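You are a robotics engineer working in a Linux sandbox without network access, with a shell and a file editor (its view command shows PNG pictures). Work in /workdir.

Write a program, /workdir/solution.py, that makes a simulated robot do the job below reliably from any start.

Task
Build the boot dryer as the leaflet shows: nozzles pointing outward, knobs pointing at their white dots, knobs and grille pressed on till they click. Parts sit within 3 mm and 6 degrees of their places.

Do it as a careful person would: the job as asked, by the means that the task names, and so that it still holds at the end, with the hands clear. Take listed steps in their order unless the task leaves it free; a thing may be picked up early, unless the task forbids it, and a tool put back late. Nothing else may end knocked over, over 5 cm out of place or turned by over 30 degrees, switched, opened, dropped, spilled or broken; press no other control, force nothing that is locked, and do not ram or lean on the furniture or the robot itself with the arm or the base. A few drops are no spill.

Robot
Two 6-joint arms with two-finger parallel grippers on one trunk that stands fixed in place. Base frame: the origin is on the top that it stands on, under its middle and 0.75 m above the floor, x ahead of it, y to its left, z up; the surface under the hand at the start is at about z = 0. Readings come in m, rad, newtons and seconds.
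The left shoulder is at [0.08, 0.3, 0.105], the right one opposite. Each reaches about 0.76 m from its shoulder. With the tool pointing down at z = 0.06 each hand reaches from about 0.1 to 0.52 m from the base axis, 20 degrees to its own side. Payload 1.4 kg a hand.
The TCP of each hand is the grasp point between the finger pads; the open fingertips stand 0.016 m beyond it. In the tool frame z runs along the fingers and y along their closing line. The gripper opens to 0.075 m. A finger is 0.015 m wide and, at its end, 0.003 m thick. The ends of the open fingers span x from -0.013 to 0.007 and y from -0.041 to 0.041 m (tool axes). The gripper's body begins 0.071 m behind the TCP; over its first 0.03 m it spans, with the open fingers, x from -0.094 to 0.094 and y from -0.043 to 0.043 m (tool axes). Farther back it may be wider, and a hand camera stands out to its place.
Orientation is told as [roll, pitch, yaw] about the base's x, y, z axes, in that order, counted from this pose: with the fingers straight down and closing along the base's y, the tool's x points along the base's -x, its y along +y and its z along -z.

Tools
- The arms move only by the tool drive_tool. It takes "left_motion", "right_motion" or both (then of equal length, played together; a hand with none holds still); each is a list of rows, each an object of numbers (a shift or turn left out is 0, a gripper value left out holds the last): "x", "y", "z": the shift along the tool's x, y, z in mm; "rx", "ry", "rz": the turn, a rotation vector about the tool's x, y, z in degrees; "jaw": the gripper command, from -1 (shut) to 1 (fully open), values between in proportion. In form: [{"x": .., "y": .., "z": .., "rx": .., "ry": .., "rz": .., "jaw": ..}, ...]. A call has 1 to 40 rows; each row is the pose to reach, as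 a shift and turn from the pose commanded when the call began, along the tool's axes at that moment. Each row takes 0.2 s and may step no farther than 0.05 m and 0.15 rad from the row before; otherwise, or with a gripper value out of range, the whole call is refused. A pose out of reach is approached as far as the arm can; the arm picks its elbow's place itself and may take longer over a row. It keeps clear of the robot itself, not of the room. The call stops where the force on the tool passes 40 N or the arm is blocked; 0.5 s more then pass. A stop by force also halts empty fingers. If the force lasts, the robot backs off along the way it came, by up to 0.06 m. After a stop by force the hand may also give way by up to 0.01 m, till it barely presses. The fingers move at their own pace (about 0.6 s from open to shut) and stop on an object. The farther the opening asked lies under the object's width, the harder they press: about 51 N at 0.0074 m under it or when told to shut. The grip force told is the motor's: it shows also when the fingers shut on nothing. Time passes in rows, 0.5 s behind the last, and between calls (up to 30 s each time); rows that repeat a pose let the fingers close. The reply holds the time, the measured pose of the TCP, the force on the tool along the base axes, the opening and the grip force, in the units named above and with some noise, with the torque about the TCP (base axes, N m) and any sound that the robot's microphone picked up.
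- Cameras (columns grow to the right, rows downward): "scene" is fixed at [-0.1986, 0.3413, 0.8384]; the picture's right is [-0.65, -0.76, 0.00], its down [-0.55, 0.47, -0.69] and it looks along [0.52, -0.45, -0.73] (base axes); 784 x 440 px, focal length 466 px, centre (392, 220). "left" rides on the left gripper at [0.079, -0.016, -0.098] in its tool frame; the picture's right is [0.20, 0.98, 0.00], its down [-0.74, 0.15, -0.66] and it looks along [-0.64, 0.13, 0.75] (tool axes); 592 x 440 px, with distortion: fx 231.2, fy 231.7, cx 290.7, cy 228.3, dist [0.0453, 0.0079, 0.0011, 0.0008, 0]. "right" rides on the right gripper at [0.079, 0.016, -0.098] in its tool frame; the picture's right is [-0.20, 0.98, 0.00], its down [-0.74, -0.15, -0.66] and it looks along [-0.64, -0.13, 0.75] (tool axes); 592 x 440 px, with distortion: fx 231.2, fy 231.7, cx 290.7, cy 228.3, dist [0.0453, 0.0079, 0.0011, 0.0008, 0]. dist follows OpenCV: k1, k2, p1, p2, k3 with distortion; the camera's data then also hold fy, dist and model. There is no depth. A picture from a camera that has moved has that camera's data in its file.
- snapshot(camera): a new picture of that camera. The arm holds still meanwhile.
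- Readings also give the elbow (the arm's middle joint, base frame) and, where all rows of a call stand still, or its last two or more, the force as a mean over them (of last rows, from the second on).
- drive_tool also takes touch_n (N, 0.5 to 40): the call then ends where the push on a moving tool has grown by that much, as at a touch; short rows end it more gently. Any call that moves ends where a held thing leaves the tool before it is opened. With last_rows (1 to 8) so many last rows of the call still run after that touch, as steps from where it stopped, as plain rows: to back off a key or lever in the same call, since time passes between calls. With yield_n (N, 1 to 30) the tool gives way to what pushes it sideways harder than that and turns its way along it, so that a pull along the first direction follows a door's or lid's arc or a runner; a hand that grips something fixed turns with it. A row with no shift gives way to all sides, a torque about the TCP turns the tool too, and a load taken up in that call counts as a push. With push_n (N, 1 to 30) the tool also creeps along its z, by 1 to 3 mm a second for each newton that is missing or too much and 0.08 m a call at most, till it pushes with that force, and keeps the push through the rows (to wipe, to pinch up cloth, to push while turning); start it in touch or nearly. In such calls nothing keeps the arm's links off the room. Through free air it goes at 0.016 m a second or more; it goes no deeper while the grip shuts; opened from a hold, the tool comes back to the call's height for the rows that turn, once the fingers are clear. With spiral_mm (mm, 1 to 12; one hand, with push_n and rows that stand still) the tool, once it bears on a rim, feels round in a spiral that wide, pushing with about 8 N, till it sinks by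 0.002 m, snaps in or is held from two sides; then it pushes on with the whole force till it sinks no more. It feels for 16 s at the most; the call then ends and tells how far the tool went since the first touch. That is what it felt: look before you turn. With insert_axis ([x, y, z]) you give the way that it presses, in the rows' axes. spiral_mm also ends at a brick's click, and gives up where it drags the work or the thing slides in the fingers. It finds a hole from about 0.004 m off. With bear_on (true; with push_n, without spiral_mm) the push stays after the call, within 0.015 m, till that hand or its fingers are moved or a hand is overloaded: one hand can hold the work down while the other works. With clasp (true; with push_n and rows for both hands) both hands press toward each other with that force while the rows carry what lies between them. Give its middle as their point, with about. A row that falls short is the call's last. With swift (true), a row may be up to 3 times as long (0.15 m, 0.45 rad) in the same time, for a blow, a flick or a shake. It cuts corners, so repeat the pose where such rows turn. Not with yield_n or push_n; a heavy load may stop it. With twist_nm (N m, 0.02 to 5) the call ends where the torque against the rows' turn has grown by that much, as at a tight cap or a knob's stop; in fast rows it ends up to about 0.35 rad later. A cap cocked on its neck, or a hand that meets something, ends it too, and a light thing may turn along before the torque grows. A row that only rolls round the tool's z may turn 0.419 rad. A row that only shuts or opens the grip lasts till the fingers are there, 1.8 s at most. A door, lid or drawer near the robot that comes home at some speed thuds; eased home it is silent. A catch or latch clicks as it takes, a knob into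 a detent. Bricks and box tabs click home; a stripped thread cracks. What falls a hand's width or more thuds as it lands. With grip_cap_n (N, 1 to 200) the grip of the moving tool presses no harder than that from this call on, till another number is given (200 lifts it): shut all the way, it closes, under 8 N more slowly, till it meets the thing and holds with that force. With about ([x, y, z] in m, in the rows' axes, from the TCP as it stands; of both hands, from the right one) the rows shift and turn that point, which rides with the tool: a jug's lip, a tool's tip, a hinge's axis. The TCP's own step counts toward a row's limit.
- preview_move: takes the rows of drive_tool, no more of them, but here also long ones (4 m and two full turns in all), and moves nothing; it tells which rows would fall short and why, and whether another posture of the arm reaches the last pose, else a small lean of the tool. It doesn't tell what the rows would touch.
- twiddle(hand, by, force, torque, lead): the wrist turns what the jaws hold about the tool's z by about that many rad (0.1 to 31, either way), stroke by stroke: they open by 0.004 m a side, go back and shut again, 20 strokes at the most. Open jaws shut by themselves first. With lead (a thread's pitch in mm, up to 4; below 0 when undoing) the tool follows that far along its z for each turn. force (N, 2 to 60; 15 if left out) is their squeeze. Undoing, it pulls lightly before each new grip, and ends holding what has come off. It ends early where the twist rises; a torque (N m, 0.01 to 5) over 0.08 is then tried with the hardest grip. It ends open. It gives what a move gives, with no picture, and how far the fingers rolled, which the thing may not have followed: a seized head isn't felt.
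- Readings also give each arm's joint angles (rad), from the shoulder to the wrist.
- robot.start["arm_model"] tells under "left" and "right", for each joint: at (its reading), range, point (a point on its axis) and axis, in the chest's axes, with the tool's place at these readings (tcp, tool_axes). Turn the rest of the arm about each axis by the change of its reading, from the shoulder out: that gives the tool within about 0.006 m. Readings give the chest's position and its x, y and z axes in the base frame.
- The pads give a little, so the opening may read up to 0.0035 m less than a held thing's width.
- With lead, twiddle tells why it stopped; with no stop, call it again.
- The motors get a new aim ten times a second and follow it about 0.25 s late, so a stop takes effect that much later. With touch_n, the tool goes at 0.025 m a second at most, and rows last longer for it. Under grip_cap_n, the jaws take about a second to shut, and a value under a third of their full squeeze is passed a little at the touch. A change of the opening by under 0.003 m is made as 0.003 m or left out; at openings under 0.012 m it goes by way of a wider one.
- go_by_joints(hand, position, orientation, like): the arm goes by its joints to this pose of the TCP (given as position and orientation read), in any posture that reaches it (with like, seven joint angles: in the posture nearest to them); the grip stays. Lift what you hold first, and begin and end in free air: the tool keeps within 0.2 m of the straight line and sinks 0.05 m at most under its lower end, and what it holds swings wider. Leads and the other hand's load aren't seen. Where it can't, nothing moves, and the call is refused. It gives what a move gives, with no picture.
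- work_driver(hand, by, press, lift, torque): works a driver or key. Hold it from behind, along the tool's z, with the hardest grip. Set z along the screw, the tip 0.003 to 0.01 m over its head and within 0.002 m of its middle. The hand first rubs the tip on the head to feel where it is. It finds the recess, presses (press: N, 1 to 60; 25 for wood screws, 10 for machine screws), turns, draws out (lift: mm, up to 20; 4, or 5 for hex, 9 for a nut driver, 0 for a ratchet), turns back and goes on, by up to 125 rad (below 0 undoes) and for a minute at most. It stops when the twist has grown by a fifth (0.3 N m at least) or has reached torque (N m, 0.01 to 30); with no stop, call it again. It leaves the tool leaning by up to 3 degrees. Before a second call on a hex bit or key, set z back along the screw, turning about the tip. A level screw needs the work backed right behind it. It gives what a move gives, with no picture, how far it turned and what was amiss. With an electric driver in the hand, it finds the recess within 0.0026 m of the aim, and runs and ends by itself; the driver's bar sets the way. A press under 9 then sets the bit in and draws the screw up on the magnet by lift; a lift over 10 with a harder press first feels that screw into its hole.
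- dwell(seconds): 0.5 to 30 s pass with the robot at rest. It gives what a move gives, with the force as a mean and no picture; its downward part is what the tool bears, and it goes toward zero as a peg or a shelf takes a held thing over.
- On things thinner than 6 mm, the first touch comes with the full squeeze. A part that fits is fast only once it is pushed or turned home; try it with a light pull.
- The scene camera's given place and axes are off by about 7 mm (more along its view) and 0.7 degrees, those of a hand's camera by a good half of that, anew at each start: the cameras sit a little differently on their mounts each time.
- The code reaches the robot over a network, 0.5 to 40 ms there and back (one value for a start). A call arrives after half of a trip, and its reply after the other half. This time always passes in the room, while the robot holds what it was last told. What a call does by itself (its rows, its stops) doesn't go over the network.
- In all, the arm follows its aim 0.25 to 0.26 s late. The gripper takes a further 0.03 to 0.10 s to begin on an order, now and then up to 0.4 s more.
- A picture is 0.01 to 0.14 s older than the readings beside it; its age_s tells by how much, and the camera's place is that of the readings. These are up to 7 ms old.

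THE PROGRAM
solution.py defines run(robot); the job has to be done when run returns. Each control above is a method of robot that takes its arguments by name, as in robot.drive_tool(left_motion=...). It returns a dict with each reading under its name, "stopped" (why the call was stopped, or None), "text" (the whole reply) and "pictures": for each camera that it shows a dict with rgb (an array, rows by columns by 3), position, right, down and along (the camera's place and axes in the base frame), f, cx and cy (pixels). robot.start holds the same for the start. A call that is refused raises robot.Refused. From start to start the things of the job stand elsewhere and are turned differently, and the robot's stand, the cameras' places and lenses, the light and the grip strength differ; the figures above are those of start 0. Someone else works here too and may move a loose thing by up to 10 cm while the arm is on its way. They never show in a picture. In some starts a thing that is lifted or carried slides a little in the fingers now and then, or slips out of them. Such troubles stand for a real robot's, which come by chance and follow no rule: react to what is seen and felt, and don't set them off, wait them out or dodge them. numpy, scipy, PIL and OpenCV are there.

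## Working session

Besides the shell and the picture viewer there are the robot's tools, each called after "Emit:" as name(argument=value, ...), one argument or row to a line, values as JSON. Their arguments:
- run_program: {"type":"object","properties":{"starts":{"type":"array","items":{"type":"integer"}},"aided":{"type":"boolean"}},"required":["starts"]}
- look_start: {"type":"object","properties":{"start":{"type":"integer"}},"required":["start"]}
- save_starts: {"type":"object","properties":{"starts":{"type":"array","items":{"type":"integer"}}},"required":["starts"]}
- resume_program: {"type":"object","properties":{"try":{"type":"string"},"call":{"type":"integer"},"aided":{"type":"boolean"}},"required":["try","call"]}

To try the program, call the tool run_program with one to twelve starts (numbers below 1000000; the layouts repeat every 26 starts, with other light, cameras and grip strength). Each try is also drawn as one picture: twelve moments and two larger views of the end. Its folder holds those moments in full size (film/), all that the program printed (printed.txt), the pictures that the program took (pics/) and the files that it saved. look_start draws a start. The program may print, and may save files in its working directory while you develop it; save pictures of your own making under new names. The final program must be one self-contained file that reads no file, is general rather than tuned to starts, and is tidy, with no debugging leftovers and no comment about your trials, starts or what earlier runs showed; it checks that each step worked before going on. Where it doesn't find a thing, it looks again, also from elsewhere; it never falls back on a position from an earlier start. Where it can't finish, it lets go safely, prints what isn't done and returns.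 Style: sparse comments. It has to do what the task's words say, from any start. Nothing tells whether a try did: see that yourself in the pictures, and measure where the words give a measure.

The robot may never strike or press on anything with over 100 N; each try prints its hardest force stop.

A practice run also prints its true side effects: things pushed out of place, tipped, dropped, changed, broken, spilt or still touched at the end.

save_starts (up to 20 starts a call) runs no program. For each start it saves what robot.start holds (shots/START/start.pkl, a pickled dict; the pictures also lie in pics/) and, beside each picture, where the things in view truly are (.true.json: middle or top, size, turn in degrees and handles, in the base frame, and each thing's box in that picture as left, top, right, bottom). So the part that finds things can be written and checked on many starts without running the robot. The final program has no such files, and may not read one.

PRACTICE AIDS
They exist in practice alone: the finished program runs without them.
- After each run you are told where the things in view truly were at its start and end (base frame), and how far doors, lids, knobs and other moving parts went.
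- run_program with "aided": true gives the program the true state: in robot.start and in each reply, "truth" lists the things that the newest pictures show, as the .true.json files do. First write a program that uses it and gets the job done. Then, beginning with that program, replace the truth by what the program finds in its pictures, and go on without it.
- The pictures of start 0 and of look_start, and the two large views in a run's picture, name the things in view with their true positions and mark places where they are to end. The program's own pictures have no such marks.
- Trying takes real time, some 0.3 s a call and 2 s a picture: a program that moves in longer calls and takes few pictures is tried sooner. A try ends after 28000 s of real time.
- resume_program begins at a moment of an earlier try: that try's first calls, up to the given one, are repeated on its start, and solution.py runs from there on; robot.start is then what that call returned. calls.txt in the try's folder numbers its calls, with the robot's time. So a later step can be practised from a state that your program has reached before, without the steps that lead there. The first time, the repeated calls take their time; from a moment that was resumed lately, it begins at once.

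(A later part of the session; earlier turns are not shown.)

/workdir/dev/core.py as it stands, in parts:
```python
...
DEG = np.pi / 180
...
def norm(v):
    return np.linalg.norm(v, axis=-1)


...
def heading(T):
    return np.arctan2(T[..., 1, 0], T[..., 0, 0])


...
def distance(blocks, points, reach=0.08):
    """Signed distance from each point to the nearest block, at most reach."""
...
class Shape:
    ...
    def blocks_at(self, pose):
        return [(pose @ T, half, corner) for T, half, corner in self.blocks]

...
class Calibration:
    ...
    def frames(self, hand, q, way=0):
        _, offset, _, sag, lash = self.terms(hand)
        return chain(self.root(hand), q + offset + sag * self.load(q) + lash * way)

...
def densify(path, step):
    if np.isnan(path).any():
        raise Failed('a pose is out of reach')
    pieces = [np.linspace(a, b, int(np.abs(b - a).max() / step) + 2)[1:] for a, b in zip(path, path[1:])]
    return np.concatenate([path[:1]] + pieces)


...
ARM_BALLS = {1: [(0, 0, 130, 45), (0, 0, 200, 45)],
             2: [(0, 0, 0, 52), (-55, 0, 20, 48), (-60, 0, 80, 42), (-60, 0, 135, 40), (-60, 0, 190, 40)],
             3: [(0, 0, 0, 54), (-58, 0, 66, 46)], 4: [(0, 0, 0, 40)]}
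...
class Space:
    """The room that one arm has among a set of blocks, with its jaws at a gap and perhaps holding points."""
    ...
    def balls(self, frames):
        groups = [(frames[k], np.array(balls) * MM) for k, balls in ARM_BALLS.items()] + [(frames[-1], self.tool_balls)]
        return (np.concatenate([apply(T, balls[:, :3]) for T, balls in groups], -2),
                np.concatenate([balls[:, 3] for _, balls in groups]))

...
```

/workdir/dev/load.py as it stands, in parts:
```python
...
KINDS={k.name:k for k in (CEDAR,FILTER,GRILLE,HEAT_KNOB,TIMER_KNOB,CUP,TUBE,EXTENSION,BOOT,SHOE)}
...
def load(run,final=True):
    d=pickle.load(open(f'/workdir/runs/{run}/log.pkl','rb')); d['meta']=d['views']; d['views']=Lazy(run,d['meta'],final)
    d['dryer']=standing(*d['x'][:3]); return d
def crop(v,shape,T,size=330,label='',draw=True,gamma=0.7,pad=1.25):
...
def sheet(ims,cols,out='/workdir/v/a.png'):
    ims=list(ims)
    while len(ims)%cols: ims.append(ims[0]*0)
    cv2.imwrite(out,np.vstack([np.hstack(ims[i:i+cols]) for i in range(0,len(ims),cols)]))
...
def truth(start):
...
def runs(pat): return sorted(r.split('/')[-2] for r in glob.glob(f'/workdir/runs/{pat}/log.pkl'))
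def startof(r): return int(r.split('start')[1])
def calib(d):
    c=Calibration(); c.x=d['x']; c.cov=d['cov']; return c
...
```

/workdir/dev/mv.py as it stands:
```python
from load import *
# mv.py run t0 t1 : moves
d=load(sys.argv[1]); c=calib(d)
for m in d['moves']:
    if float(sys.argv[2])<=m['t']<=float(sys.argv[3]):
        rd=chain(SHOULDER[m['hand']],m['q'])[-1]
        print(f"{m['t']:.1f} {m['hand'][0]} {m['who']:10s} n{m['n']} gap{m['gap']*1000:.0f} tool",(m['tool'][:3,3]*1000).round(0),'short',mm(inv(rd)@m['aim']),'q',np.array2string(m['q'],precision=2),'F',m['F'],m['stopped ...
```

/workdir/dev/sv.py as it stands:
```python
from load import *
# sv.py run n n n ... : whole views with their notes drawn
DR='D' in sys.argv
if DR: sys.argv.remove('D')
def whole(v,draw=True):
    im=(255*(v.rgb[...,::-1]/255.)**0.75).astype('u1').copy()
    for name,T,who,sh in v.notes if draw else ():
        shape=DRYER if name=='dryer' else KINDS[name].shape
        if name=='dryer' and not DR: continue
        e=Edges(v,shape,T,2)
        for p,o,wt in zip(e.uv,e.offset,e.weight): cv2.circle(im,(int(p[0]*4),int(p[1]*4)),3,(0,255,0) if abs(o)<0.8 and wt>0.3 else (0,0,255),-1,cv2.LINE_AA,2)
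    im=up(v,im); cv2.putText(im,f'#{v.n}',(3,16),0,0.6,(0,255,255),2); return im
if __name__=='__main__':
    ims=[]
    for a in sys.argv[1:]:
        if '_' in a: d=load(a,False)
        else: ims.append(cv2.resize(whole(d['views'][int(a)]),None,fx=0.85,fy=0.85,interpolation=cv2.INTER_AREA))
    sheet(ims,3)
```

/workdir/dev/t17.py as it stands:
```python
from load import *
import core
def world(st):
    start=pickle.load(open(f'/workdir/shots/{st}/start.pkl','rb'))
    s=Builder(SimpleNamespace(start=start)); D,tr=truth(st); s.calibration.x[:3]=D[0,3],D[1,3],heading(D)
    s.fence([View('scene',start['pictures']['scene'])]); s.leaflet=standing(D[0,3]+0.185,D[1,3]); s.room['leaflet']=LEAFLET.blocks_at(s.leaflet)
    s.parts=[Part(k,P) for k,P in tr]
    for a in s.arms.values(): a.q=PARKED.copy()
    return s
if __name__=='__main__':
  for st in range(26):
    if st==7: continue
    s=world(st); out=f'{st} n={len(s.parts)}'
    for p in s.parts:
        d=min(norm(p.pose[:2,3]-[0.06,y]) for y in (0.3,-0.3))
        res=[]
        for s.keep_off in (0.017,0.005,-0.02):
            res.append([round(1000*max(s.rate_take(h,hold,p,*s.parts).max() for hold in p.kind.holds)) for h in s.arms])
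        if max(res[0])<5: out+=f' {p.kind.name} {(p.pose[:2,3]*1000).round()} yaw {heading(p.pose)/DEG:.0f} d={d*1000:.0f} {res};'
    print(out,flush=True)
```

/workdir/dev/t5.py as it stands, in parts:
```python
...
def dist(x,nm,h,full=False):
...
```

View /workdir/v/a.png

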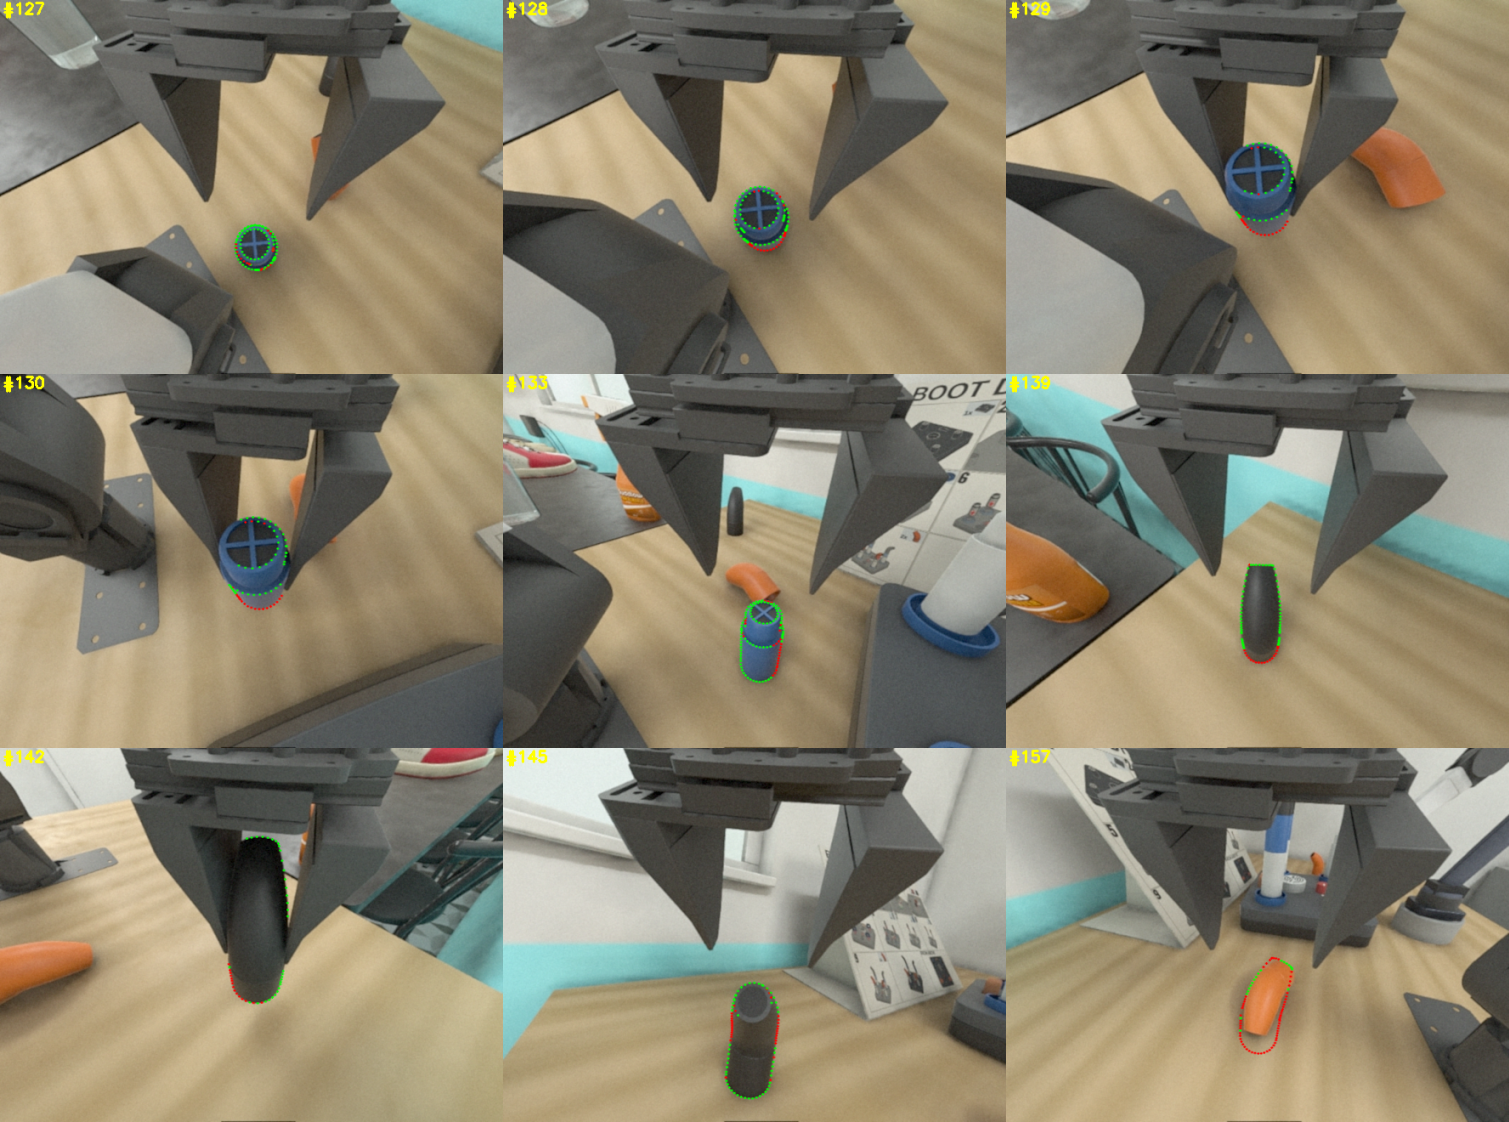

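```bash
cd /workdir/dev; cat > t45.py <<'E'
from load import *
r=sys.argv[1]; d=load(r); c=calib(d); D,tr=truth(startof(r)); x,y=float(sys.argv[2]),float(sys.argv[3])
k,T=min(tr,key=lambda t:norm(t[1][:2,3]-[x,y])); print(k.name,T[:2,3]*1000,heading(T)/DEG)
prev={}
for m in d['moves']:
    h=m['hand']
    if h in prev:
        q=densify(np.array([prev[h],m['q']]),0.01); sp=Space(c,h,[],m['gap']); ce,ra=sp.balls(c.frames(h,q)); dist=distance(k.shape.blocks_at(T),ce)-ra
        if dist.min()<0.02:
            i=dist.min(0).argmin(); n=sum(len(b) for b in ARM_BALLS.values())
            print(f"{m['t']:.0f} {h} {m['who']} {dist.min()*1000:.1f}",i,(sp.tool_balls[i-n]*1000).round() if i>=n else '',m['F'])
    prev[h]=m['q']
E
python3 t45.py 020_start67 0.263 0.32 | head -30; grep "detect" ../runs/020_start67/debug.txt | head -1
```

```text
shoe nozzle [263.7 318.6] 83.0
890 left follow 19.8 41 [-54. -43. -46.  11.] [-0.7, 0.6, 1.0]
892 left follow 9.0 56 [-76. -30. -90.  20.] [0.7, 0.5, 0.1]
893 left grasp 8.5 56 [-76. -30. -90.  20.] [-0.5, 0.5, 1.4]
895 left follow 8.5 56 [-76. -30. -90.  20.] [1.0, -0.5, -1.9]
1948 left follow 11.7 11 [  5. -34.  14.   2.] [0.7, -0.6, 0.6]
1951 left follow 11.7 11 [  5. -34.  14.   2.] [-2.3, 0.7, -0.9]
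2481 left follow 11.9 11 [  5. -34.  14.   2.] [0.1, -1.0, 0.0]
2484 left follow 11.9 11 [  5. -34.  14.   2.] [-0.2, 0.1, -1.8]
120s detect: missing [] doubtful 435 [('shoe nozzle', [263.0, 320.0], 0), ('drip cup', [131.0, 403.0], 0), ('drip cup', [373.0, -313.0], 0), ('air tube', [474.0, -331.0], 0), ('air tube', [355.0, -200.0], 0), ('air tube', [345.0, 199.0], 0), ('timer knob', [-29.0, -107.0], 0), ('boot nozzle', [393.0, 433.0], 0), ('extension', [184.0, -262.0], 0), ('boot nozzle', [140.0, -466.0], 0), ('drip cup', [-51.0, 195.0], 0), ('air tube', [511.0, 259.0], 0), ('shoe nozzle', [210.0, -358.0], 0), ('heat knob', [211.0, -195.0], 0), ('extension', [146.0, 315.0], 0), ('cedar block', [-22.0, -280.0], 0), ('drip cup', [250.0, -437.0], 0), ('filter', [435.0, 295.0], 0), ('grille', [146.0, 226.0], 0)]
```

```bash
cd /workdir; for d in runs/0*; do f=$d/debug.txt; [ -f $f ] || f=$d/printed.txt; n=$(grep -c CARRY $f); [ $n -gt 0 ] && echo "$d carries $n: $(grep -E "CARRY|STOP|thud|slipped|!! [0-9]*:held" $f | awk '/CARRY/{k++; c=$3" "$4; next} {sub(/^ *(!! |text )/,""); printf "[%d %s] %s; ", k, c, substr($0,1,75)}' | cut -c1-520)"; done
```

```text
runs/015_start1 carries 2: 
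runs/015_start18 carries 16: 
runs/015_start3 carries 1: [0 ] 104:STOP stopped in row 4 (right hand): the arm was blocked; the commanded ; [0 ] 106:STOP stopped in row 3 (right hand): the arm was blocked; the commanded ; 
runs/015_start5 carries 1: 
runs/016_start1 carries 29: [2 cedar block] 150:held cedar block #30 True [-0.8  3.1 -0.9 -2.3 -0.9 -0.1]; [19 boot nozzle] 911:held boot nozzle #113 True [-3.7  1.   0.1  0.3 -0.2 -3.7]; [19 boot nozzle] 914:STOP stopped in row 7 (right hand): the held thing left the tool; the c; [19 boot nozzle] 914:FAILED the boot nozzle slipped out of the fingers in go; [21 boot nozzle] 959:held boot nozzle #118 True [-7.9 -2.8 -5.5 -5.9 25.9  1.5]; [22 boot nozzle] 999:held boot nozzle #123 True [-5.3  1.3 -3.6  1.6  5.2  0.7]; [22 boot nozzle] 1009:STOP
runs/016_start18 carries 50: [1 cedar block] 130:held cedar block #29 False [-0. -0.  0.  0.  0.  0.]; [1 cedar block] 138:held cedar block #30 True [-3.3  0.1 -0.5 -0.1 -0.7  0.1]; [8 heat knob] 614:held heat knob #72 True [0.1 2.6 2.7 2.2 0.2 3.9]; [9 heat knob] 670:STOP stopped in row 23 (right hand): the arm was blocked; the commanded; [10 timer knob] 809:STOP stopped in row 16 (right hand): the arm was blocked; the commanded; [10 timer knob] 814:STOP stopped in row 21 (right hand): the arm was blocked; the commanded; [10 timer knob] 859:S
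runs/016_start3 carries 16: [3 cedar block] 313:held cedar block #46 True [ 0.9  3.6  2.5  7.7 -0.2  1.2]; [4 cedar block] 338:held cedar block #51 True [ 0.8  4.   2.6  7.6  0.2 -0.9]; [5 cedar block] 366:held cedar block #56 True [ 1.2 -6.1 -1.7  2.7 -0.8 -0.2]; [5 cedar block] 448:held cedar block #61 True [-0.2  5.2  1.2 22.6  0.4 -0.8]; 
runs/016_start5 carries 37: [1 cedar block] 136:held cedar block #33 True [-1.9  1.3  3.3  0.3 -1.1  0.4]; [4 cedar block] 394:held cedar block #56 True [ 1.3  1.  -0.8  4.   0.1 -0.5]; [5 cedar block] 424:held cedar block #61 True [ 1.2  3.3  1.4  3.1 -0.4  1.6]; [8 cedar block] 493:held cedar block #74 True [ 1.4  5.3  3.1  8.4 -0.3  1.2]; [10 cedar block] 547:held cedar block #84 True [ 1.2 -1.1 -0.4  4.1  0.3  1.5]; [13 cedar block] 792:STOP stopped in row 2 (left hand): it sank and bears again, or is held ; [16 heat knob] 968:STOP stoppe
runs/019_start1 carries 3: [1 cedar block] 146:held cedar block #30 True [ 6.7 -0.7 -1.5  0.2  1.  -1.3]; [1 cedar block] 147:held cedar block #31 True [ 4.2  0.2 -6.9  0.8 -3.2 -0.2]; [1 cedar block] 149:held cedar block #32 True [ 2.9 -0.1 -3.1 -0.  -1.5 -0.4]; [1 cedar block] 198:held cedar block #33 True [ 3.  -2.2 -1.4 -2.9 -2.  -1.3]; [1 cedar block] 200:held cedar block #34 True [ 5.   1.   2.3  1.3 -4.4 -0.1]; [1 cedar block] 201:held cedar block #35 True [-2.1  0.7 -4.   0.8  0.4  0.2]; [1 cedar block] 246:held cedar block #36 True 
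runs/019_start18 carries 1: [1 cedar block] 140:held cedar block #29 False [-0.  0.  0.  0.  0.  0.]; [1 cedar block] 148:held cedar block #30 True [-3.9 -1.4  0.8  0.1  5.9 -5.7]; 
runs/019_start3 carries 1: 
runs/019_start5 carries 1: [1 cedar block] 144:held cedar block #33 True [ 5.8 -0.4 -3.7 -0.7  0.7  1. ]; 
runs/020_start52 carries 22: [5 grille right] 309:held grille #53 True [ 1.2 -1.4  0.3 -5.7 -4.9 -0.2]; [19 boot nozzle] 984:held boot nozzle #140 True [-1.2 -3.5  1.7 -3.4 -0.5  6.3]; [19 boot nozzle] 987:STOP stopped in row 8 (right hand): the held thing left the tool; the c; [19 boot nozzle] 987:F e slipped out of the fingers@go; [21 boot nozzle] 1151:held boot nozzle #164 True [ 1.1  3.1  7.3 -1.2  0.5 -0.4]; [21 boot nozzle] 1165:STOP stopped in row 27 (right hand): the arm was blocked; the commande; 
runs/020_start54 carries 4: [1 cedar block] 148:STOP stopped in row 16 (left hand): the held thing left the tool; the c; [1 cedar block] ['heard: thud', 'stopped in row 16 (left hand): the held thing left the too; [1 cedar block] 148:F k slipped out of the fingers@go; [3 filter left] ['heard: thud']; [3 filter left] 283:held filter #54 True [ 2.8 -0.4 -2.3 -0.1 -0.8  0.3]; 
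runs/020_start60 carries 19: [19 boot nozzle] 933:held boot nozzle #138 True [-0.3 -0.2  3.  -0.1 -0.6 -0.6]; [19 boot nozzle] 942:held boot nozzle #139 True [10.7 -4.5 -1.4 -5.4 -9.2  0.5]; 
runs/020_start61 carries 22: [17 boot nozzle] 850:held boot nozzle #128 True [-4.4 -3.8 -0.2 -1.9  1.8 -1.4]; 
runs/020_start62 carries 23: [20 boot nozzle] 975:held boot nozzle #144 True [ 3.  -1.7 -1.6 -1.2 -3.6  1.2]; 
runs/020_start63 carries 8: [8 cedar block] ['heard: thud']; 
runs/020_start64 carries 26: [19 boot nozzle] 951:held boot nozzle #138 True [ 0.9  2.   6.2 -2.1  1.8 -0.8]; 
runs/020_start65 carries 66: [35 filter right] 714:held filter #201 True [  2.7   2.6 -10.4   0.1  -2.7  -4.6]; [35 filter right] 721:held filter #202 True [-4.   3.  10.8  1.   3.   4.1]; 
runs/020_start67 carries 90: [3 cedar block] 171:held cedar block #32 True [-1.3 -0.5 -1.  -0.4  8.8 -0.1]; [3 cedar block] 179:held cedar block #33 True [-0.6  0.3  3.5 -0.  -6.6  0.9]; 
runs/020_start69 carries 37: [34 shoe nozzle] 1227:held shoe nozzle #173 True [-1.1 -0.2  1.6  1.5 -3.8 -1.4]; grep: runs/003_start1/printed.txt: No such file or directory
bash: [: -gt: unary operator expected
```

```bash
cd /workdir; sed -n '19,75p' runs/020_start54/debug.txt | cut -c1-210; cd dev; python3 mv.py 020_start54 135 152
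```

```text
    sight 18 scene True [ -5.9   7.2 -12.4   0.1   0.6  -0.5] 0.57 614
112s detect: missing [] doubtful 1319 [('air tube', [410.0, 293.0], 0), ('shoe nozzle', [341.0, 431.0], 0), ('timer knob', [182.0, -158.0], 0), ('boot nozzle', [456.0, -319.0], 0), ('air tube', [323.0, -201.0],
112s CARRY cedar block left place from [ 100. -171.] to [97.  0.] yaw -90 tilt 30 w 40 score 71 keep 17 wall 115
    measure 30 approach cedar block [-0.6  1.5  1.5  0.   0.   3. ] 0.58 50
    measure 30 review timer knob [ 0.9 -2.2 -0.3 -0.  -0.   2.1] 0.71 35
    measure 31 approach cedar block [-0.1 -0.1 -1.3  0.   0.   0.3] 0.55 70
      settle True [-0.9 -0.7  1.1] [ 0.3  0.2 -0.4]
      settle False [ 1.7 -0.   1.6] [0.2 0.2 0.1]
    grasp gap 0.0 force 52.3
    held 32 True [ 0.2  1.6 -0.3  1.1  0.6 -0.4] 0.78 55
!! 148:STOP stopped in row 16 (left hand): the held thing left the tool; the commanded pose is now the measured 
      text ['heard: thud', 'stopped in row 16 (left hand): the held thing left the tool; the commanded pose is now the measured one']
!! 148:lose cedar block in feel
!! 148:F k slipped out of the fingers@go
160s detect: missing [] doubtful 14004 [('air tube', [410.0, 293.0], 0), ('shoe nozzle', [341.0, 431.0], 0), ('timer knob', [180.0, -157.0], 0), ('boot nozzle', [456.0, -319.0], 0), ('air tube', [323.0, -201.0]
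160s CARRY cedar block left place from [ 152. -163.] to [97.  0.] yaw -90 tilt 30 w 40 score 79 keep 17 wall 148
    measure 36 approach cedar block NONE 0.25 31
!! 170:unseen cedar block in approach #36
!! 170:lose cedar block in approach
!! 171:replan cedar block
181s detect: missing ['cedar block'] doubtful 17905 [('air tube', [410.0, 293.0], 0), ('shoe nozzle', [341.0, 431.0], 0), ('timer knob', [180.0, -157.0], 0), ('boot nozzle', [456.0, -319.0], 0), ('air tube', [3
200s detect: missing ['cedar block'] doubtful 7589 [('air tube', [410.0, 293.0], 0), ('shoe nozzle', [341.0, 431.0], 0), ('timer knob', [180.0, -157.0], 0), ('boot nozzle', [456.0, -319.0], 0), ('air tube', [32
219s detect: missing ['cedar block'] doubtful 4053 [('air tube', [410.0, 293.0], 0), ('shoe nozzle', [341.0, 431.0], 0), ('timer knob', [180.0, -157.0], 0), ('boot nozzle', [456.0, -319.0], 0), ('air tube', [32
238s detect: missing ['cedar block'] doubtful 2007 [('air tube', [410.0, 293.0], 0), ('shoe nozzle', [341.0, 431.0], 0), ('timer knob', [180.0, -157.0], 0), ('boot nozzle', [456.0, -319.0], 0), ('air tube', [32
259s detect: missing ['cedar block'] doubtful 1566 [('air tube', [410.0, 293.0], 0), ('shoe nozzle', [341.0, 431.0], 0), ('timer knob', [180.0, -157.0], 0), ('boot nozzle', [456.0, -319.0], 0), ('air tube', [32
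259s CARRY filter left relay from [159. 330.] to [216. 319.] yaw 106 tilt -6 w 48 score 26 keep 17 wall 219
    measure 52 approach filter [-2.1 -0.2  1.8 -0.   0.   0.7] 0.83 121
    measure 52 review boot nozzle [ 0.4  0.6  1.6 -0.   0.  -0.1] 0.58 81
    measure 53 approach filter [-0.2  0.7  0.5 -0.   0.1  0.1] 0.81 119
      settle True [ 0.2 -0.1 -1.1] [-0.2  0.1 -0.3]
      settle False [-0.5 -0.5  1.2] [-0.1  0.1 -0. ]
      text ['heard: thud']
    grasp gap -1.2 force 52.3
    held 54 True [ 2.8 -0.4 -2.3 -0.1 -0.8  0.3] 0.73 98
!! 283:held filter #54 True [ 2.8 -0.4 -2.3 -0.1 -0.8  0.3]
    held 55 True [ 0.3 -0.1  0.4 -0.2 -0.5 -0.2] 0.86 98
      settle True [-0.2 -0.1 -0.8] [0.3 0.1 0.1]
      press 4 [-0.4 -0.6 -0.9] z 15.9 F [-1.5, -1.3, 7.2] False
    measure 56 put_down filter [-1.4  0.8  1.7 -0.1  0.  -1.4] 0.89 121
298s CARRY filter left place from [216. 318.] to [30.  0.] yaw -90 tilt 6 w 6 score 83 keep 17 wall 251
    measure 58 approach filter [ 0.9 -1.   0.4 -0.  -0.   0.1] 0.79 119
    measure 58 review grille [ 4.2 -1.8  0.8  0.1  0.  -0. ] 0.9 212
    measure 59 approach filter [-0.  -0.8  0.2 -0.  -0.1  0.4] 0.77 118
      settle True [-0.2  0.1  0.1] [-0.4 -0.2  0.1]
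      settle True [-0.5  0.6 -0.1] [-0.2  0.   0.3]
    grasp gap -1.1 force 51.9
    held 60 True [ 0.6 -1.  -0.7 -0.1 -0.6  0. ] 0.75 80
    held 61 True [-0.6 -0.   0.5  0.1  0.5  0.1] 0.9 80
    sight 61 left True [-1.5  0.2 -0.8  0.1 -0.1  0.3] 0.68 280
      settle False [0.3 0.1 1.5] [0.1 0.1 0. ]
      settle True [ 0.3  0.1 -0. ] [0.1 0.1 0. ]
      press 8 [ 0.  -0.3  0.2] z 55.5 F [-0.2, 0.3, 11.7] False
    enter False miss [  1.4  -0.4 -19.9]
!! 338:jam filt
    held 62 True [-0.1  0.2  0.1  0.  -0.1  0.1] 0.9 80
    sight 62 left True [-0.9  0.  -0.8  0.1  0.   0.1] 0.69 280
      settle False [-0.   0.5 -0.1] [-0.  -0.2 -0.1]
136.3 l follow     n5 gap66 tool [ 105. -169.   49.] short [ 4.5 -2.9 11.5  0.5  1.1 -0.7] q [-1.38  0.63  1.29  0.94  0.43  0.93] F [-0.2, -0.7, 1.4] 
137.3 l settle     n2 gap66 tool [ 100. -170.   46.] short [ 6.2 -2.6 11.   0.7  1.  -0.8] q [-1.4   0.63  1.29  0.93  0.42  0.92] F [0.6, -0.1, 1.2] 
138.2 l settle     n2 gap66 tool [ 100. -168.   45.] short [ 9.6 -5.6  9.   2.1  0.8 -0.9] q [-1.39  0.63  1.29  0.94  0.42  0.93] F [0.3, 0.1, 0.8] 
139.1 l settle     n2 gap66 tool [ 100. -169.   44.] short [ 6.8  0.4  8.1  0.8 -0.2 -0.4] q [-1.39  0.64  1.29  0.94  0.42  0.93] F [-1.3, 1.0, 0.1] 
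140.7 l grasp      n2 gap40 tool [ 101. -169.   44.] short [ 6.8 -0.2  8.3  1.   0.  -0.4] q [-1.39  0.64  1.29  0.93  0.42  0.93] F [-0.7, 0.1, 1.5] 
143.1 l follow     n9 gap40 tool [ 100. -166.   76.] short [-4.6  1.5 -6.4 -0.5 -0.3  0.3] q [-1.39  0.63  1.16  1.09  0.43  0.93] F [0.2, 2.1, -1.2] 
147.5 l follow     n21 gap0 tool [240. -80. 217.] short [-35.3  34.9 -46.3  -4.6  -9.4 -27.4] q [-1.07  0.38  1.01  1.29 -0.05 -0.55] F [0.0, 0.7, -1.2] stopped in row 16 (left hand): the held thing left the tool; the commanded pose is now the measured one
```

```bash
cd /workdir/dev; sed -n 20p ../runs/020_start54/debug.txt | cut -c40-; python3 t45.py 020_start54 0.2 0.42 | head; python3 sv.py 020_start54 52 53 54 36 34 35
```

```text
('air tube', [410.0, 293.0], 0), ('shoe nozzle', [341.0, 431.0], 0), ('timer knob', [182.0, -158.0], 0), ('boot nozzle', [456.0, -319.0], 0), ('air tube', [323.0, -201.0], 0), ('shoe nozzle', [388.0, -136.0], 0), ('air tube', [419.0, -398.0], 0), ('drip cup', [188.0, -390.0], 0), ('extension', [303.0, -270.0], 0), ('boot nozzle', [183.0, 417.0], 0), ('drip cup', [147.0, -295.0], 0), ('drip cup', [481.0, 537.0], 0), ('extension', [318.0, 534.0], 0), ('air tube', [429.0, 369.0], 0), ('cedar block', [100.0, -171.0], 0), ('heat knob', [302.0, -135.0], 0), ('grille', [289.0, 351.0], 0), ('filter', [159.0, 330.0], 0), ('drip cup', [82.0, 549.0], 0)]
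boot nozzle [182.3 415.1] 25.000000000000004
275 left follow 13.0 57 [-76.   0. -90.  20.] [0.2, 1.0, 0.8]
277 left follow 1.2 57 [-76.   0. -90.  20.] [-0.5, 0.9, 1.4]
278 left settle 0.7 57 [-76.   0. -90.  20.] [0.8, 1.1, 0.7]
278 left settle 0.7 57 [-76.   0. -90.  20.] [-1.0, 0.5, -1.6]
279 left settle -0.1 57 [-76.   0. -90.  20.] [-2.1, -0.4, 0.3]
281 left grasp -0.2 57 [-76.   0. -90.  20.] [-0.8, 0.9, 0.8]
283 left follow -0.2 57 [-76.   0. -90.  20.] [-1.2, -0.7, -2.2]
```

View /workdir/v/a.png

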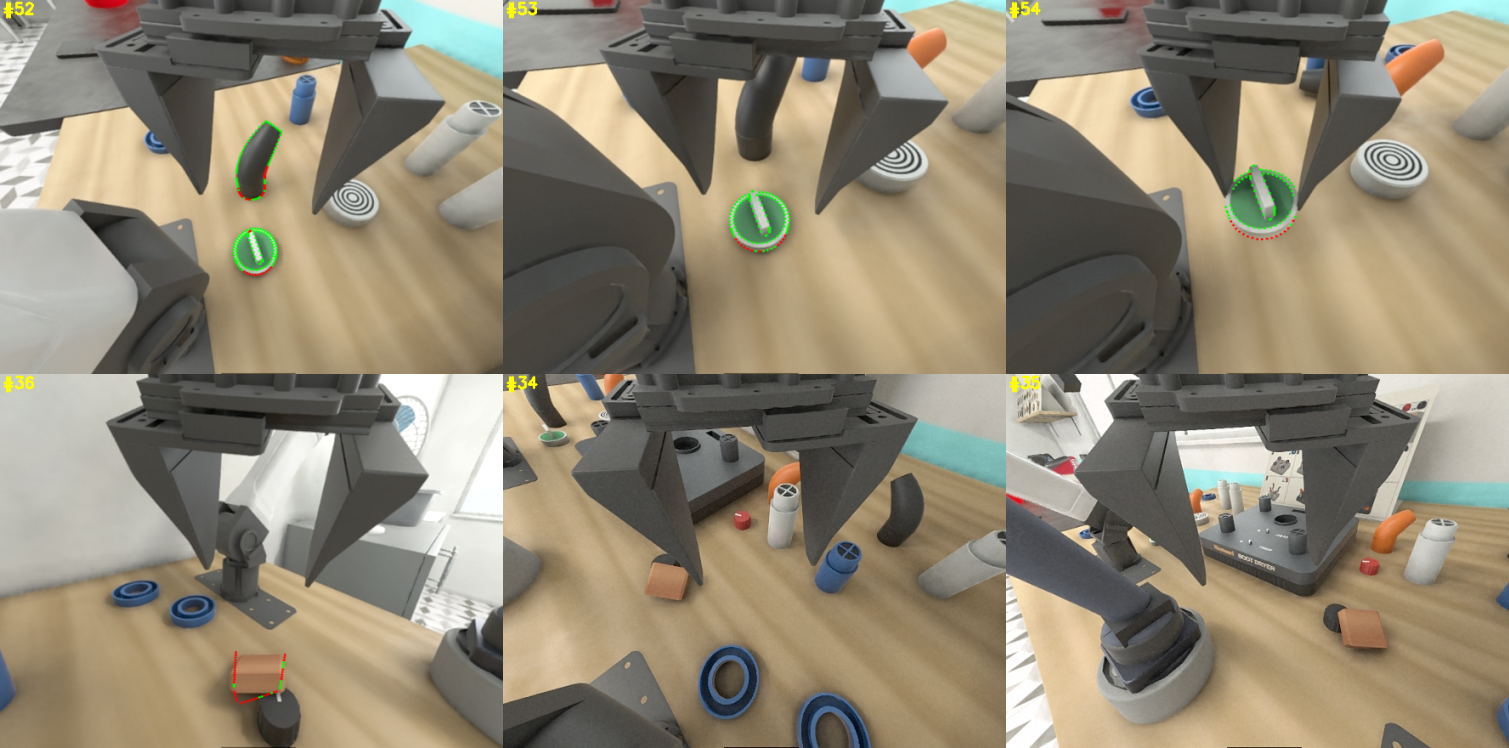

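```bash
cd /workdir; for f in runs/020*/debug.txt; do awk -v r=${f:14:2} '/CARRY/{if(on&&g)print line; on=($0~/nozzle/); g=0; line=r" "$3" "$5" "$6" "; match($0,/tilt [-0-9]+ w [0-9]+/); line=line substr($0,RSTART,RLENGTH); n=0} on&&/grasp gap/{g=1; line=line" gap "$3} on&&/^    held/{if(n++<3){match($0,/\[.*/); s=substr($0,RSTART); gsub(/ +/," ",s); line=line" | "s}} on&&/jam/{line=line" J"} on&&/nothome/{line=line" N"} END{if(on&&g)print line}' $f; done | sort -k2,2 -k8,8 -s | cut -c1-200
```

```text
52 boot right place tilt 60 w 36 gap 0.7 | [-1.2 -3.5 1.7 -3.4 -0.5 6.3] 0.73 56
52 boot right place tilt 54 w 36 gap 0.5 | [-0.2 0.3 0. -0.1 -0. 0.5] 0.76 46 | [-0.3 -0.1 -0. -0. 0.2 0. ] 0.61 46
60 boot right place tilt 60 w 36 gap 0.8 | [-0.3 -0.2 3. -0.1 -0.6 -0.6] 0.4 45 | [10.7 -4.5 -1.4 -5.4 -9.2 0.5] 0.39 48 | [ 0.4 -0.5 0.7 -0.3 -1. -0.7] 0.45 50 J J J N J J J J J J J J
61 boot right place tilt 30 w 36 gap 0.5 | [-0.2 -0.1 0.2 0. -0.2 -0.4] 0.78 57 | [ 0. 0. -0.2 0. -0.3 0.1] 0.78 57
62 boot left place tilt 60 w 36 gap -0.4 | [-0.2 -1.3 1.5 -1.7 -0.1 4.9] 0.73 48 | [-0.1 -0.4 -0.1 -0.4 -0. 0.2] 0.86 49
67 boot left relay tilt 0 w 36 gap -0.3 | [ 0. 0.4 -0.6 0.4 -0.1 -0.1] 0.55 48 | [ 0.1 0.1 -0. 0.2 0. -0.1] 0.6 48
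67 boot left place tilt 42 w 36 gap 0.5 | [-0.4 -0.2 1. -0.1 -0.3 0.3] 0.83 46 | [ 0.1 -0. -0. 0. 0.4 0.2] 0.8 46
67 boot right place tilt 42 w 36 gap 0.3 | [-1.2 1.1 1.1 0.4 0.3 -0.9] 0.79 45 | [ 0.3 -0.2 -0. -0. 0.1 -0.1] 0.7 45
52 boot right reseat tilt 72 w 38 gap 0.2 | [ 1.1 3.1 7.3 -1.2 0.5 -0.4] 0.43 37 N
60 boot right place tilt 42 w 38 gap -0.7 | [ 0.2 -0.1 0.4 -0.9 0.2 1.8] 0.78 49 | [ 0.2 -0. -0. 0. -0. 0.1] 0.73 49
60 boot right reseat tilt 60 w 38 gap -0.3 | [-1.2 0.5 0.9 -0.1 -0.5 3.7] 0.57 42 | [ 0.1 -0.1 0.2 -0.2 0.1 0.2] 0.65 42
61 boot right reseat tilt 60 w 38 gap -0.1 | [-2. -0.1 1.4 0.2 -1.2 3.7] 0.52 43 | [-4.4 -3.8 -0.2 -1.9 1.8 -1.4] 0.56 39 | [ 0.4 0.1 0.4 -0.2 0.2 1.8] 0.64 43
61 boot left relay tilt 24 w 38 gap -0.7 | [0.9 0.2 0.4 0. 0.3 0.4] 0.67 34 | [-0.1 0. 0.1 -0. 0. -0.2] 0.62 34
61 boot right place tilt 42 w 38 gap -0.7 | [ 0.1 0.3 2.2 1. -0.2 -3.4] 0.63 40 | [ 0. -0.1 -0. -0. 0. 0.1] 0.68 40
62 boot right place tilt 42 w 38 gap -0.5 | [ 0.5 0.6 1.5 0.4 -0.9 -0.9] 0.75 31 | [ 3. -1.7 -1.6 -1.2 -3.6 1.2] 0.64 30 | [-1.9 1.4 1.2 1.7 2.9 -0.3] 0.72 31
64 boot right place tilt 42 w 38 gap -0.8 | [-0.7 -0.5 1.5 -1.3 0.4 2.9] 0.82 48 | [-0.1 -0.1 0.1 -0. 0.2 -0. ] 0.81 47
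64 boot right reseat tilt 66 w 38 gap -0.1 | [ 0.9 2. 6.2 -2.1 1.8 -0.8] 0.48 37 N
64 boot left relay tilt 6 w 38 gap -0.4 | [-1.6 -0.4 -0.1 -0.2 0.8 1.3] 0.4 33 | [ 0.1 0. 0.2 0.1 -0. 0. ] 0.5 31
64 boot right place tilt 48 w 38 gap -0.8 | [-0.4 0.2 0.4 0.4 0.1 0. ] 0.77 39 | [ 0. 0. 0. -0. 0.1 -0. ] 0.85 39
69 boot right relay tilt 6 w 38 gap -0.6 | [ 0.1 0.3 -0.8 -0. 0.4 0.6] 0.61 31 | [-0.1 -0. -0.1 -0.1 -0. -0.2] 0.38 31
69 boot right place tilt 48 w 38 gap -0.6 | [-0.7 -0.6 2.4 -0.6 -0.4 1.3] 0.59 45 | [-0.1 -0. -0.1 -0.2 0.3 -0.7] 0.63 46
69 boot right place tilt 48 w 38 gap -0.6 | [ 0.9 -0.3 0.6 0.5 0.3 -1.3] 0.79 40 | [-0.3 0.2 0.1 0.1 0.2 -0.1] 0.75 40
61 shoe right place tilt 30 w 38 gap -0.7 | [ 0.2 -0. 1.3 -0.8 0.6 1.4] 0.52 41 | [-0.2 -0.1 0.1 0. -0.6 1.4] 0.53 45
61 shoe left reseat tilt 78 w 38 gap -1.0 | [ 0.1 0.1 -0.5 0.3 -0.1 -0.6] 0.4 41
61 shoe right place tilt 18 w 38 gap -1.0 | [ 0. -0. -0.7 -0.1 0.1 0.9] 0.54 40 | [ 0. -0. 0. -0.1 -0.3 0.6] 0.58 39
62 shoe left relay tilt -24 w 38 gap -0.5 | [ 0.7 -0.2 1.2 -0.2 -0.8 -0.1] 0.74 74 | [-0.1 -0.1 -0.2 0.2 0.1 0.4] 0.69 74
62 shoe left place tilt 42 w 38 gap -0.9 | [ 0.1 0.2 0.5 -0.5 -0. 2.6] 0.63 38 | [ 0.1 0. -0.2 0.2 -0.2 0.3] 0.61 37
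62 shoe right place tilt 24 w 38 gap -0.5 | [ 0. 0.2 0.1 -0.1 0.1 -0.3] 0.6 38 | [ 0.3 -0.1 -0.2 0. -0.6 0.7] 0.62 39
64 shoe right place tilt 24 w 38 gap -1.1 | [ 0.5 -0.1 0.6 0.3 0.2 0.4] 0.86 48 | [-0.7 0.1 -0. 0.4 2.4 1.1] 0.85 46
64 shoe left reseat tilt 78 w 38 gap -0.4 | [-1. -1.1 -1.2 0.4 -0.2 -0.6] 0.46 34
64 shoe right relay tilt 0 w 38 gap -0.4 | [ 0.7 0.1 -0.7 0.2 -0. 0. ] 0.71 55 | [-0. -0. -0. 0. -0. 0.1] 0.7 55
64 shoe right place tilt 24 w 38 gap -0.8 | [0.9 0.3 1. 0. 0.3 0.2] 0.56 43 | [ 0.1 -0. -0.1 0.1 -0.3 0.1] 0.58 42
67 shoe right place tilt 18 w 38 gap -0.8 | [ 0.9 -0.2 0.6 0.1 -0. 0.2] 0.64 38 | [-0. -0. -0.1 0. -0.1 -0.3] 0.64 38
69 shoe right place tilt 30 w 38 gap -0.6 | [-0.4 -0.1 1.6 -0.5 -0.2 1.7] 0.53 33 | [-1.1 -0.2 1.6 1.5 -3.8 -1.4] 0.6 31 | [ 0. 0.1 -0.1 -0.1 0.2 -0.3] 0.6 33 N N N J N
69 shoe left relay tilt 6 w 38 gap -0.6 | [ 0.6 0.2 0. -0. 0.3 0.9] 0.6 39 | [-0.1 -0. 0.1 -0.1 -0.3 -0.2] 0.64 39
69 shoe right place tilt 48 w 38 gap -0.3 | [ 0.1 0.5 2.6 -0.5 -0.1 0.3] 0.45 42 | [ 1.2 0.2 -0.2 -0.3 -0.6 1.6] 0.55 42
69 shoe right place tilt 30 w 38 gap -0.6 | [ 0.6 0.2 1.2 0. -0.7 -0.8] 0.6 32 | [ 0.7 -0.3 -0.8 0.3 0.2 -1.1] 0.53 36
```

```bash
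cd /workdir/dev; cat > t46.py <<'E'
from load import *
ims=[]
for r in runs(sys.argv[1]):
    d=load(r,False); last=-9
    for i,e in enumerate(d['meta']):
        for name,T,who,sh in e['notes']:
            if who=='held' and name.startswith(sys.argv[2]) and sh<float(sys.argv[3]):
                if i>last+1 or sh<0.45: ims.append(crop(d['views'][i],KINDS[name].shape,T,250,f'{r[9:]} #{i} {sh:.2f}',gamma=0.55,pad=1.1))
                last=i
print(len(ims)); sheet(ims[:24],6)
E
python3 t46.py '020*' boot 0.66
```

```text
20
```

View /workdir/v/a.png

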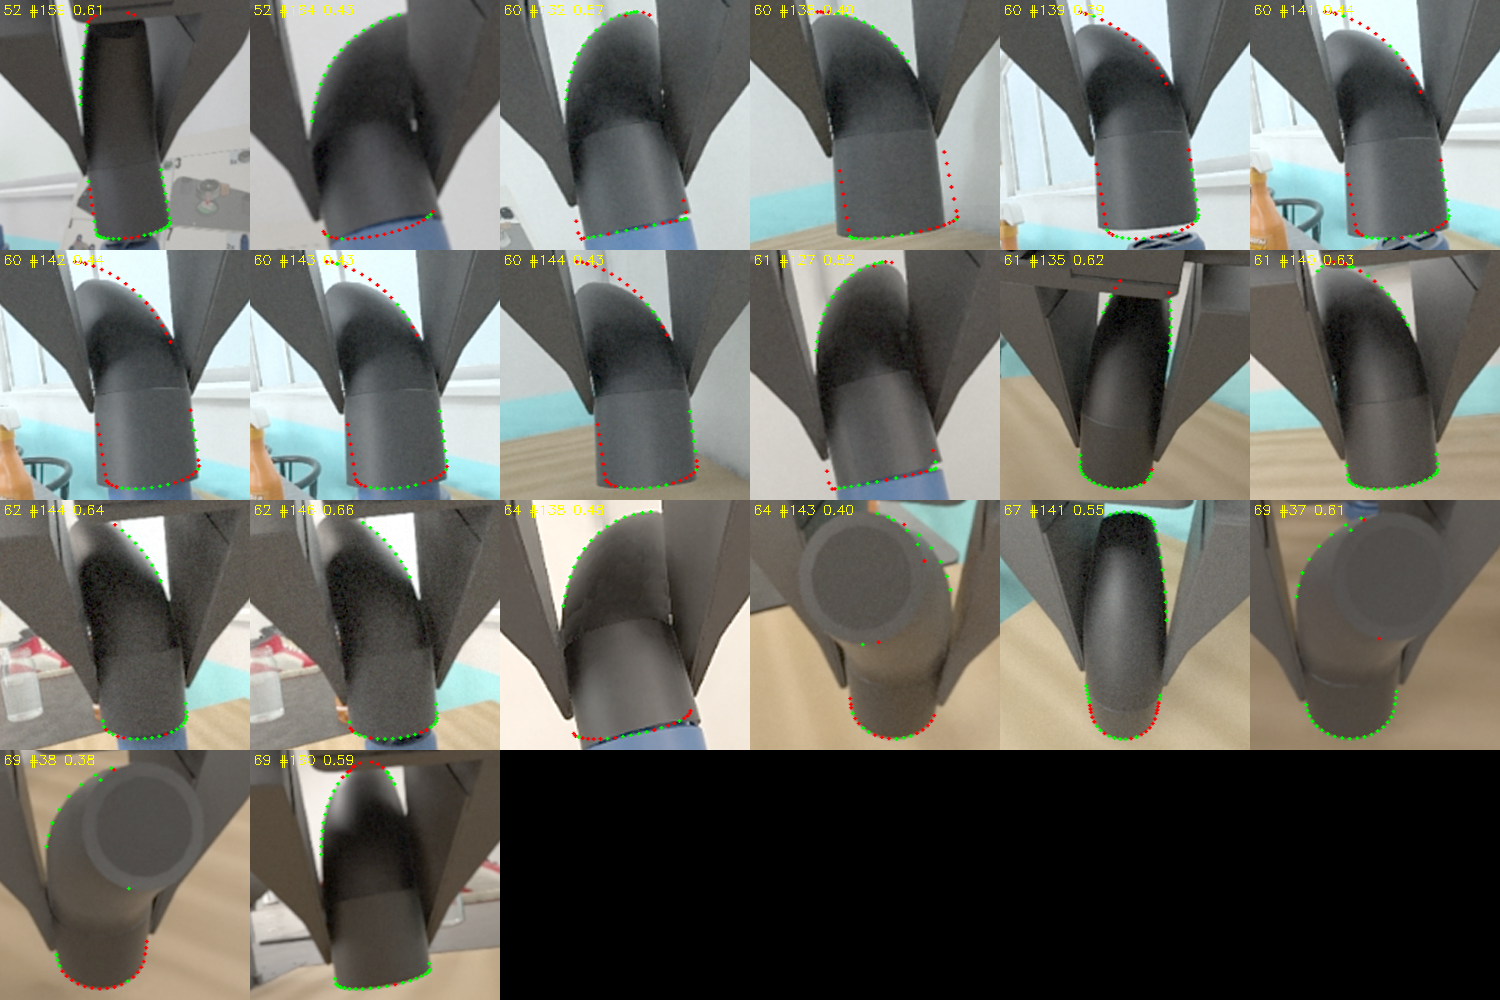

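```bash
cd /workdir/dev; cat t21.py t14.py; cat ../build.py; cat sub.py
```

```text
from t17 import *
from t14 import simulate
for st in [k for k in range(26) if k!=7][int(sys.argv[1])::2]:
    s=world(st); s.parts=[]
    for step in s.steps[:6]:
        for p in step:
            part=Part(p.kind,s.calibration.dryer@p.pose(),p); p.part=part; p.done=True; s.parts.append(part)
    s.parts+=[Part(k,P) for k,P in truth(st)[1] if k in (BOOT,SHOE)]
    for k in s.missing(): s.parts.append(Part(k,s.free_spots(Part(k,np.eye(4)),50)[0]@np.eye(4)))
    simulate(s,str(st))
from load import *
import time
def routes(s,m):
    arm=s.arms[m.hand]; tool=m.part.pose@m.grip; held=inv(m.grip); out=''
    end=(s.calibration.dryer@m.target if m.place else m.target)@m.grip
    legs=[('a',s.space(m.hand,OPEN),PARKED,arm.joints(overlook(tool,s.leaves_level(m,tool))))]
    if not m.part.place: legs.append(('b',s.space(m.hand,m.hold.width,m.part,held),arm.joints(raised(tool,0.04)),arm.joints(raised(end,(m.place.entry-m.place.seat+16)*MM if m.place else 0.04))))
    for name,sp,a,b in legs:
        t=time.time()
        try: r=sp.route(a,b)
        except Failed: out+=f'<{name} FAIL>'; continue
        L=norm(np.diff(s.calibration.tool(m.hand,densify(np.r_[[a],r],0.05))[:,:3,3],axis=0)).sum()
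        if time.time()-t>6 or L>1.3: out+=f'<{name} {time.time()-t:.0f}s {L:.1f}m>'
    return out
def simulate(s,name):
    out=name+':'; t=time.time()
    for step in s.steps:
        for _ in range(12):
            places=[p for p in step if not p.done]
            if not places: break
            m=s.choose(places)
            if not m:
                out+=' NONE:'+places[0].kind.name+str([(p.pose[:2,3]*1000).round() for p in s.parts if p.kind is places[0].kind and not p.place]); p=places[0].part or [p for p in s.parts if p.kind is places[0].kind and not p.place][0]; m=Move(0,p,'x',None,np.eye(4),places[0].pose(),places[0])
            else: out+=f" {m.part.kind.name[:2]}{m.hand[0].upper()}{'@' if m.part.place else '' if m.place else '>'}{round(np.sign(-m.grip[2,0])*(180-lean(m.grip)/DEG))}{'!'*round((KEEP_OFF-s.keep_off)/0.006)}"+(f'({(m.score-.06)*1000:.0f})' if m.place and m.score<0.068 else '')
            if m.hold is not None: out+=routes(s,m)
            if m.place:
                m.part.place=m.place; m.place.part=m.part; m.part.pose=s.calibration.dryer@m.target
                off=wrap(heading(m.target)-m.place.yaw,2*np.pi/m.place.kind.turns)/DEG; m.place.done=abs(off)<1
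                if not m.place.done: out+=f'[{off:.0f}]'
            else: m.part.pose=m.target
    print(out,f'{time.time()-t:.0f}s',flush=True)
if __name__=='__main__':
  for r in runs(sys.argv[1])[int(sys.argv[2])::2]:
    s,d=offline(r,Builder); D,tr=truth(startof(r)); G=d['dryer']@inv(D)
    try: s.parts=[Part(KINDS[k],P) for k,P in pickle.load(open(f'/tmp/parts_{r}.pkl','rb'))]
    except IOError:
        s.detect()
        for k,P in tr:
            if min([norm((G@P)[:2,3]-p.pose[:2,3]) for p in s.parts if p.kind is k]+[1])>0.012 and k in s.missing(): s.parts.append(Part(k,G@P))
        pickle.dump([(p.kind.name,p.pose) for p in s.parts],open(f'/tmp/parts_{r}.pkl','wb'))
    simulate(s,r)
import glob,sys
s=''.join(open(f).read() for f in sorted(glob.glob('/workdir/src/*.py')))
open('/workdir/dev/core.py','w').write(s)
if len(sys.argv)>1 and sys.argv[1]=='final': open('/workdir/solution.py','w').write(s)
print(len(s.splitlines()),'lines')
def sub(f,a,b,n=1):
    f='/workdir/src/'+f if '/' not in f else f
    import glob; f=glob.glob(f+'*')[0]
    s=open(f).read(); assert s.count(a)>=1,(f,a); assert n==0 or s.count(a)==n,(f,a,s.count(a)); open(f,'w').write(s.replace(a,b))
```

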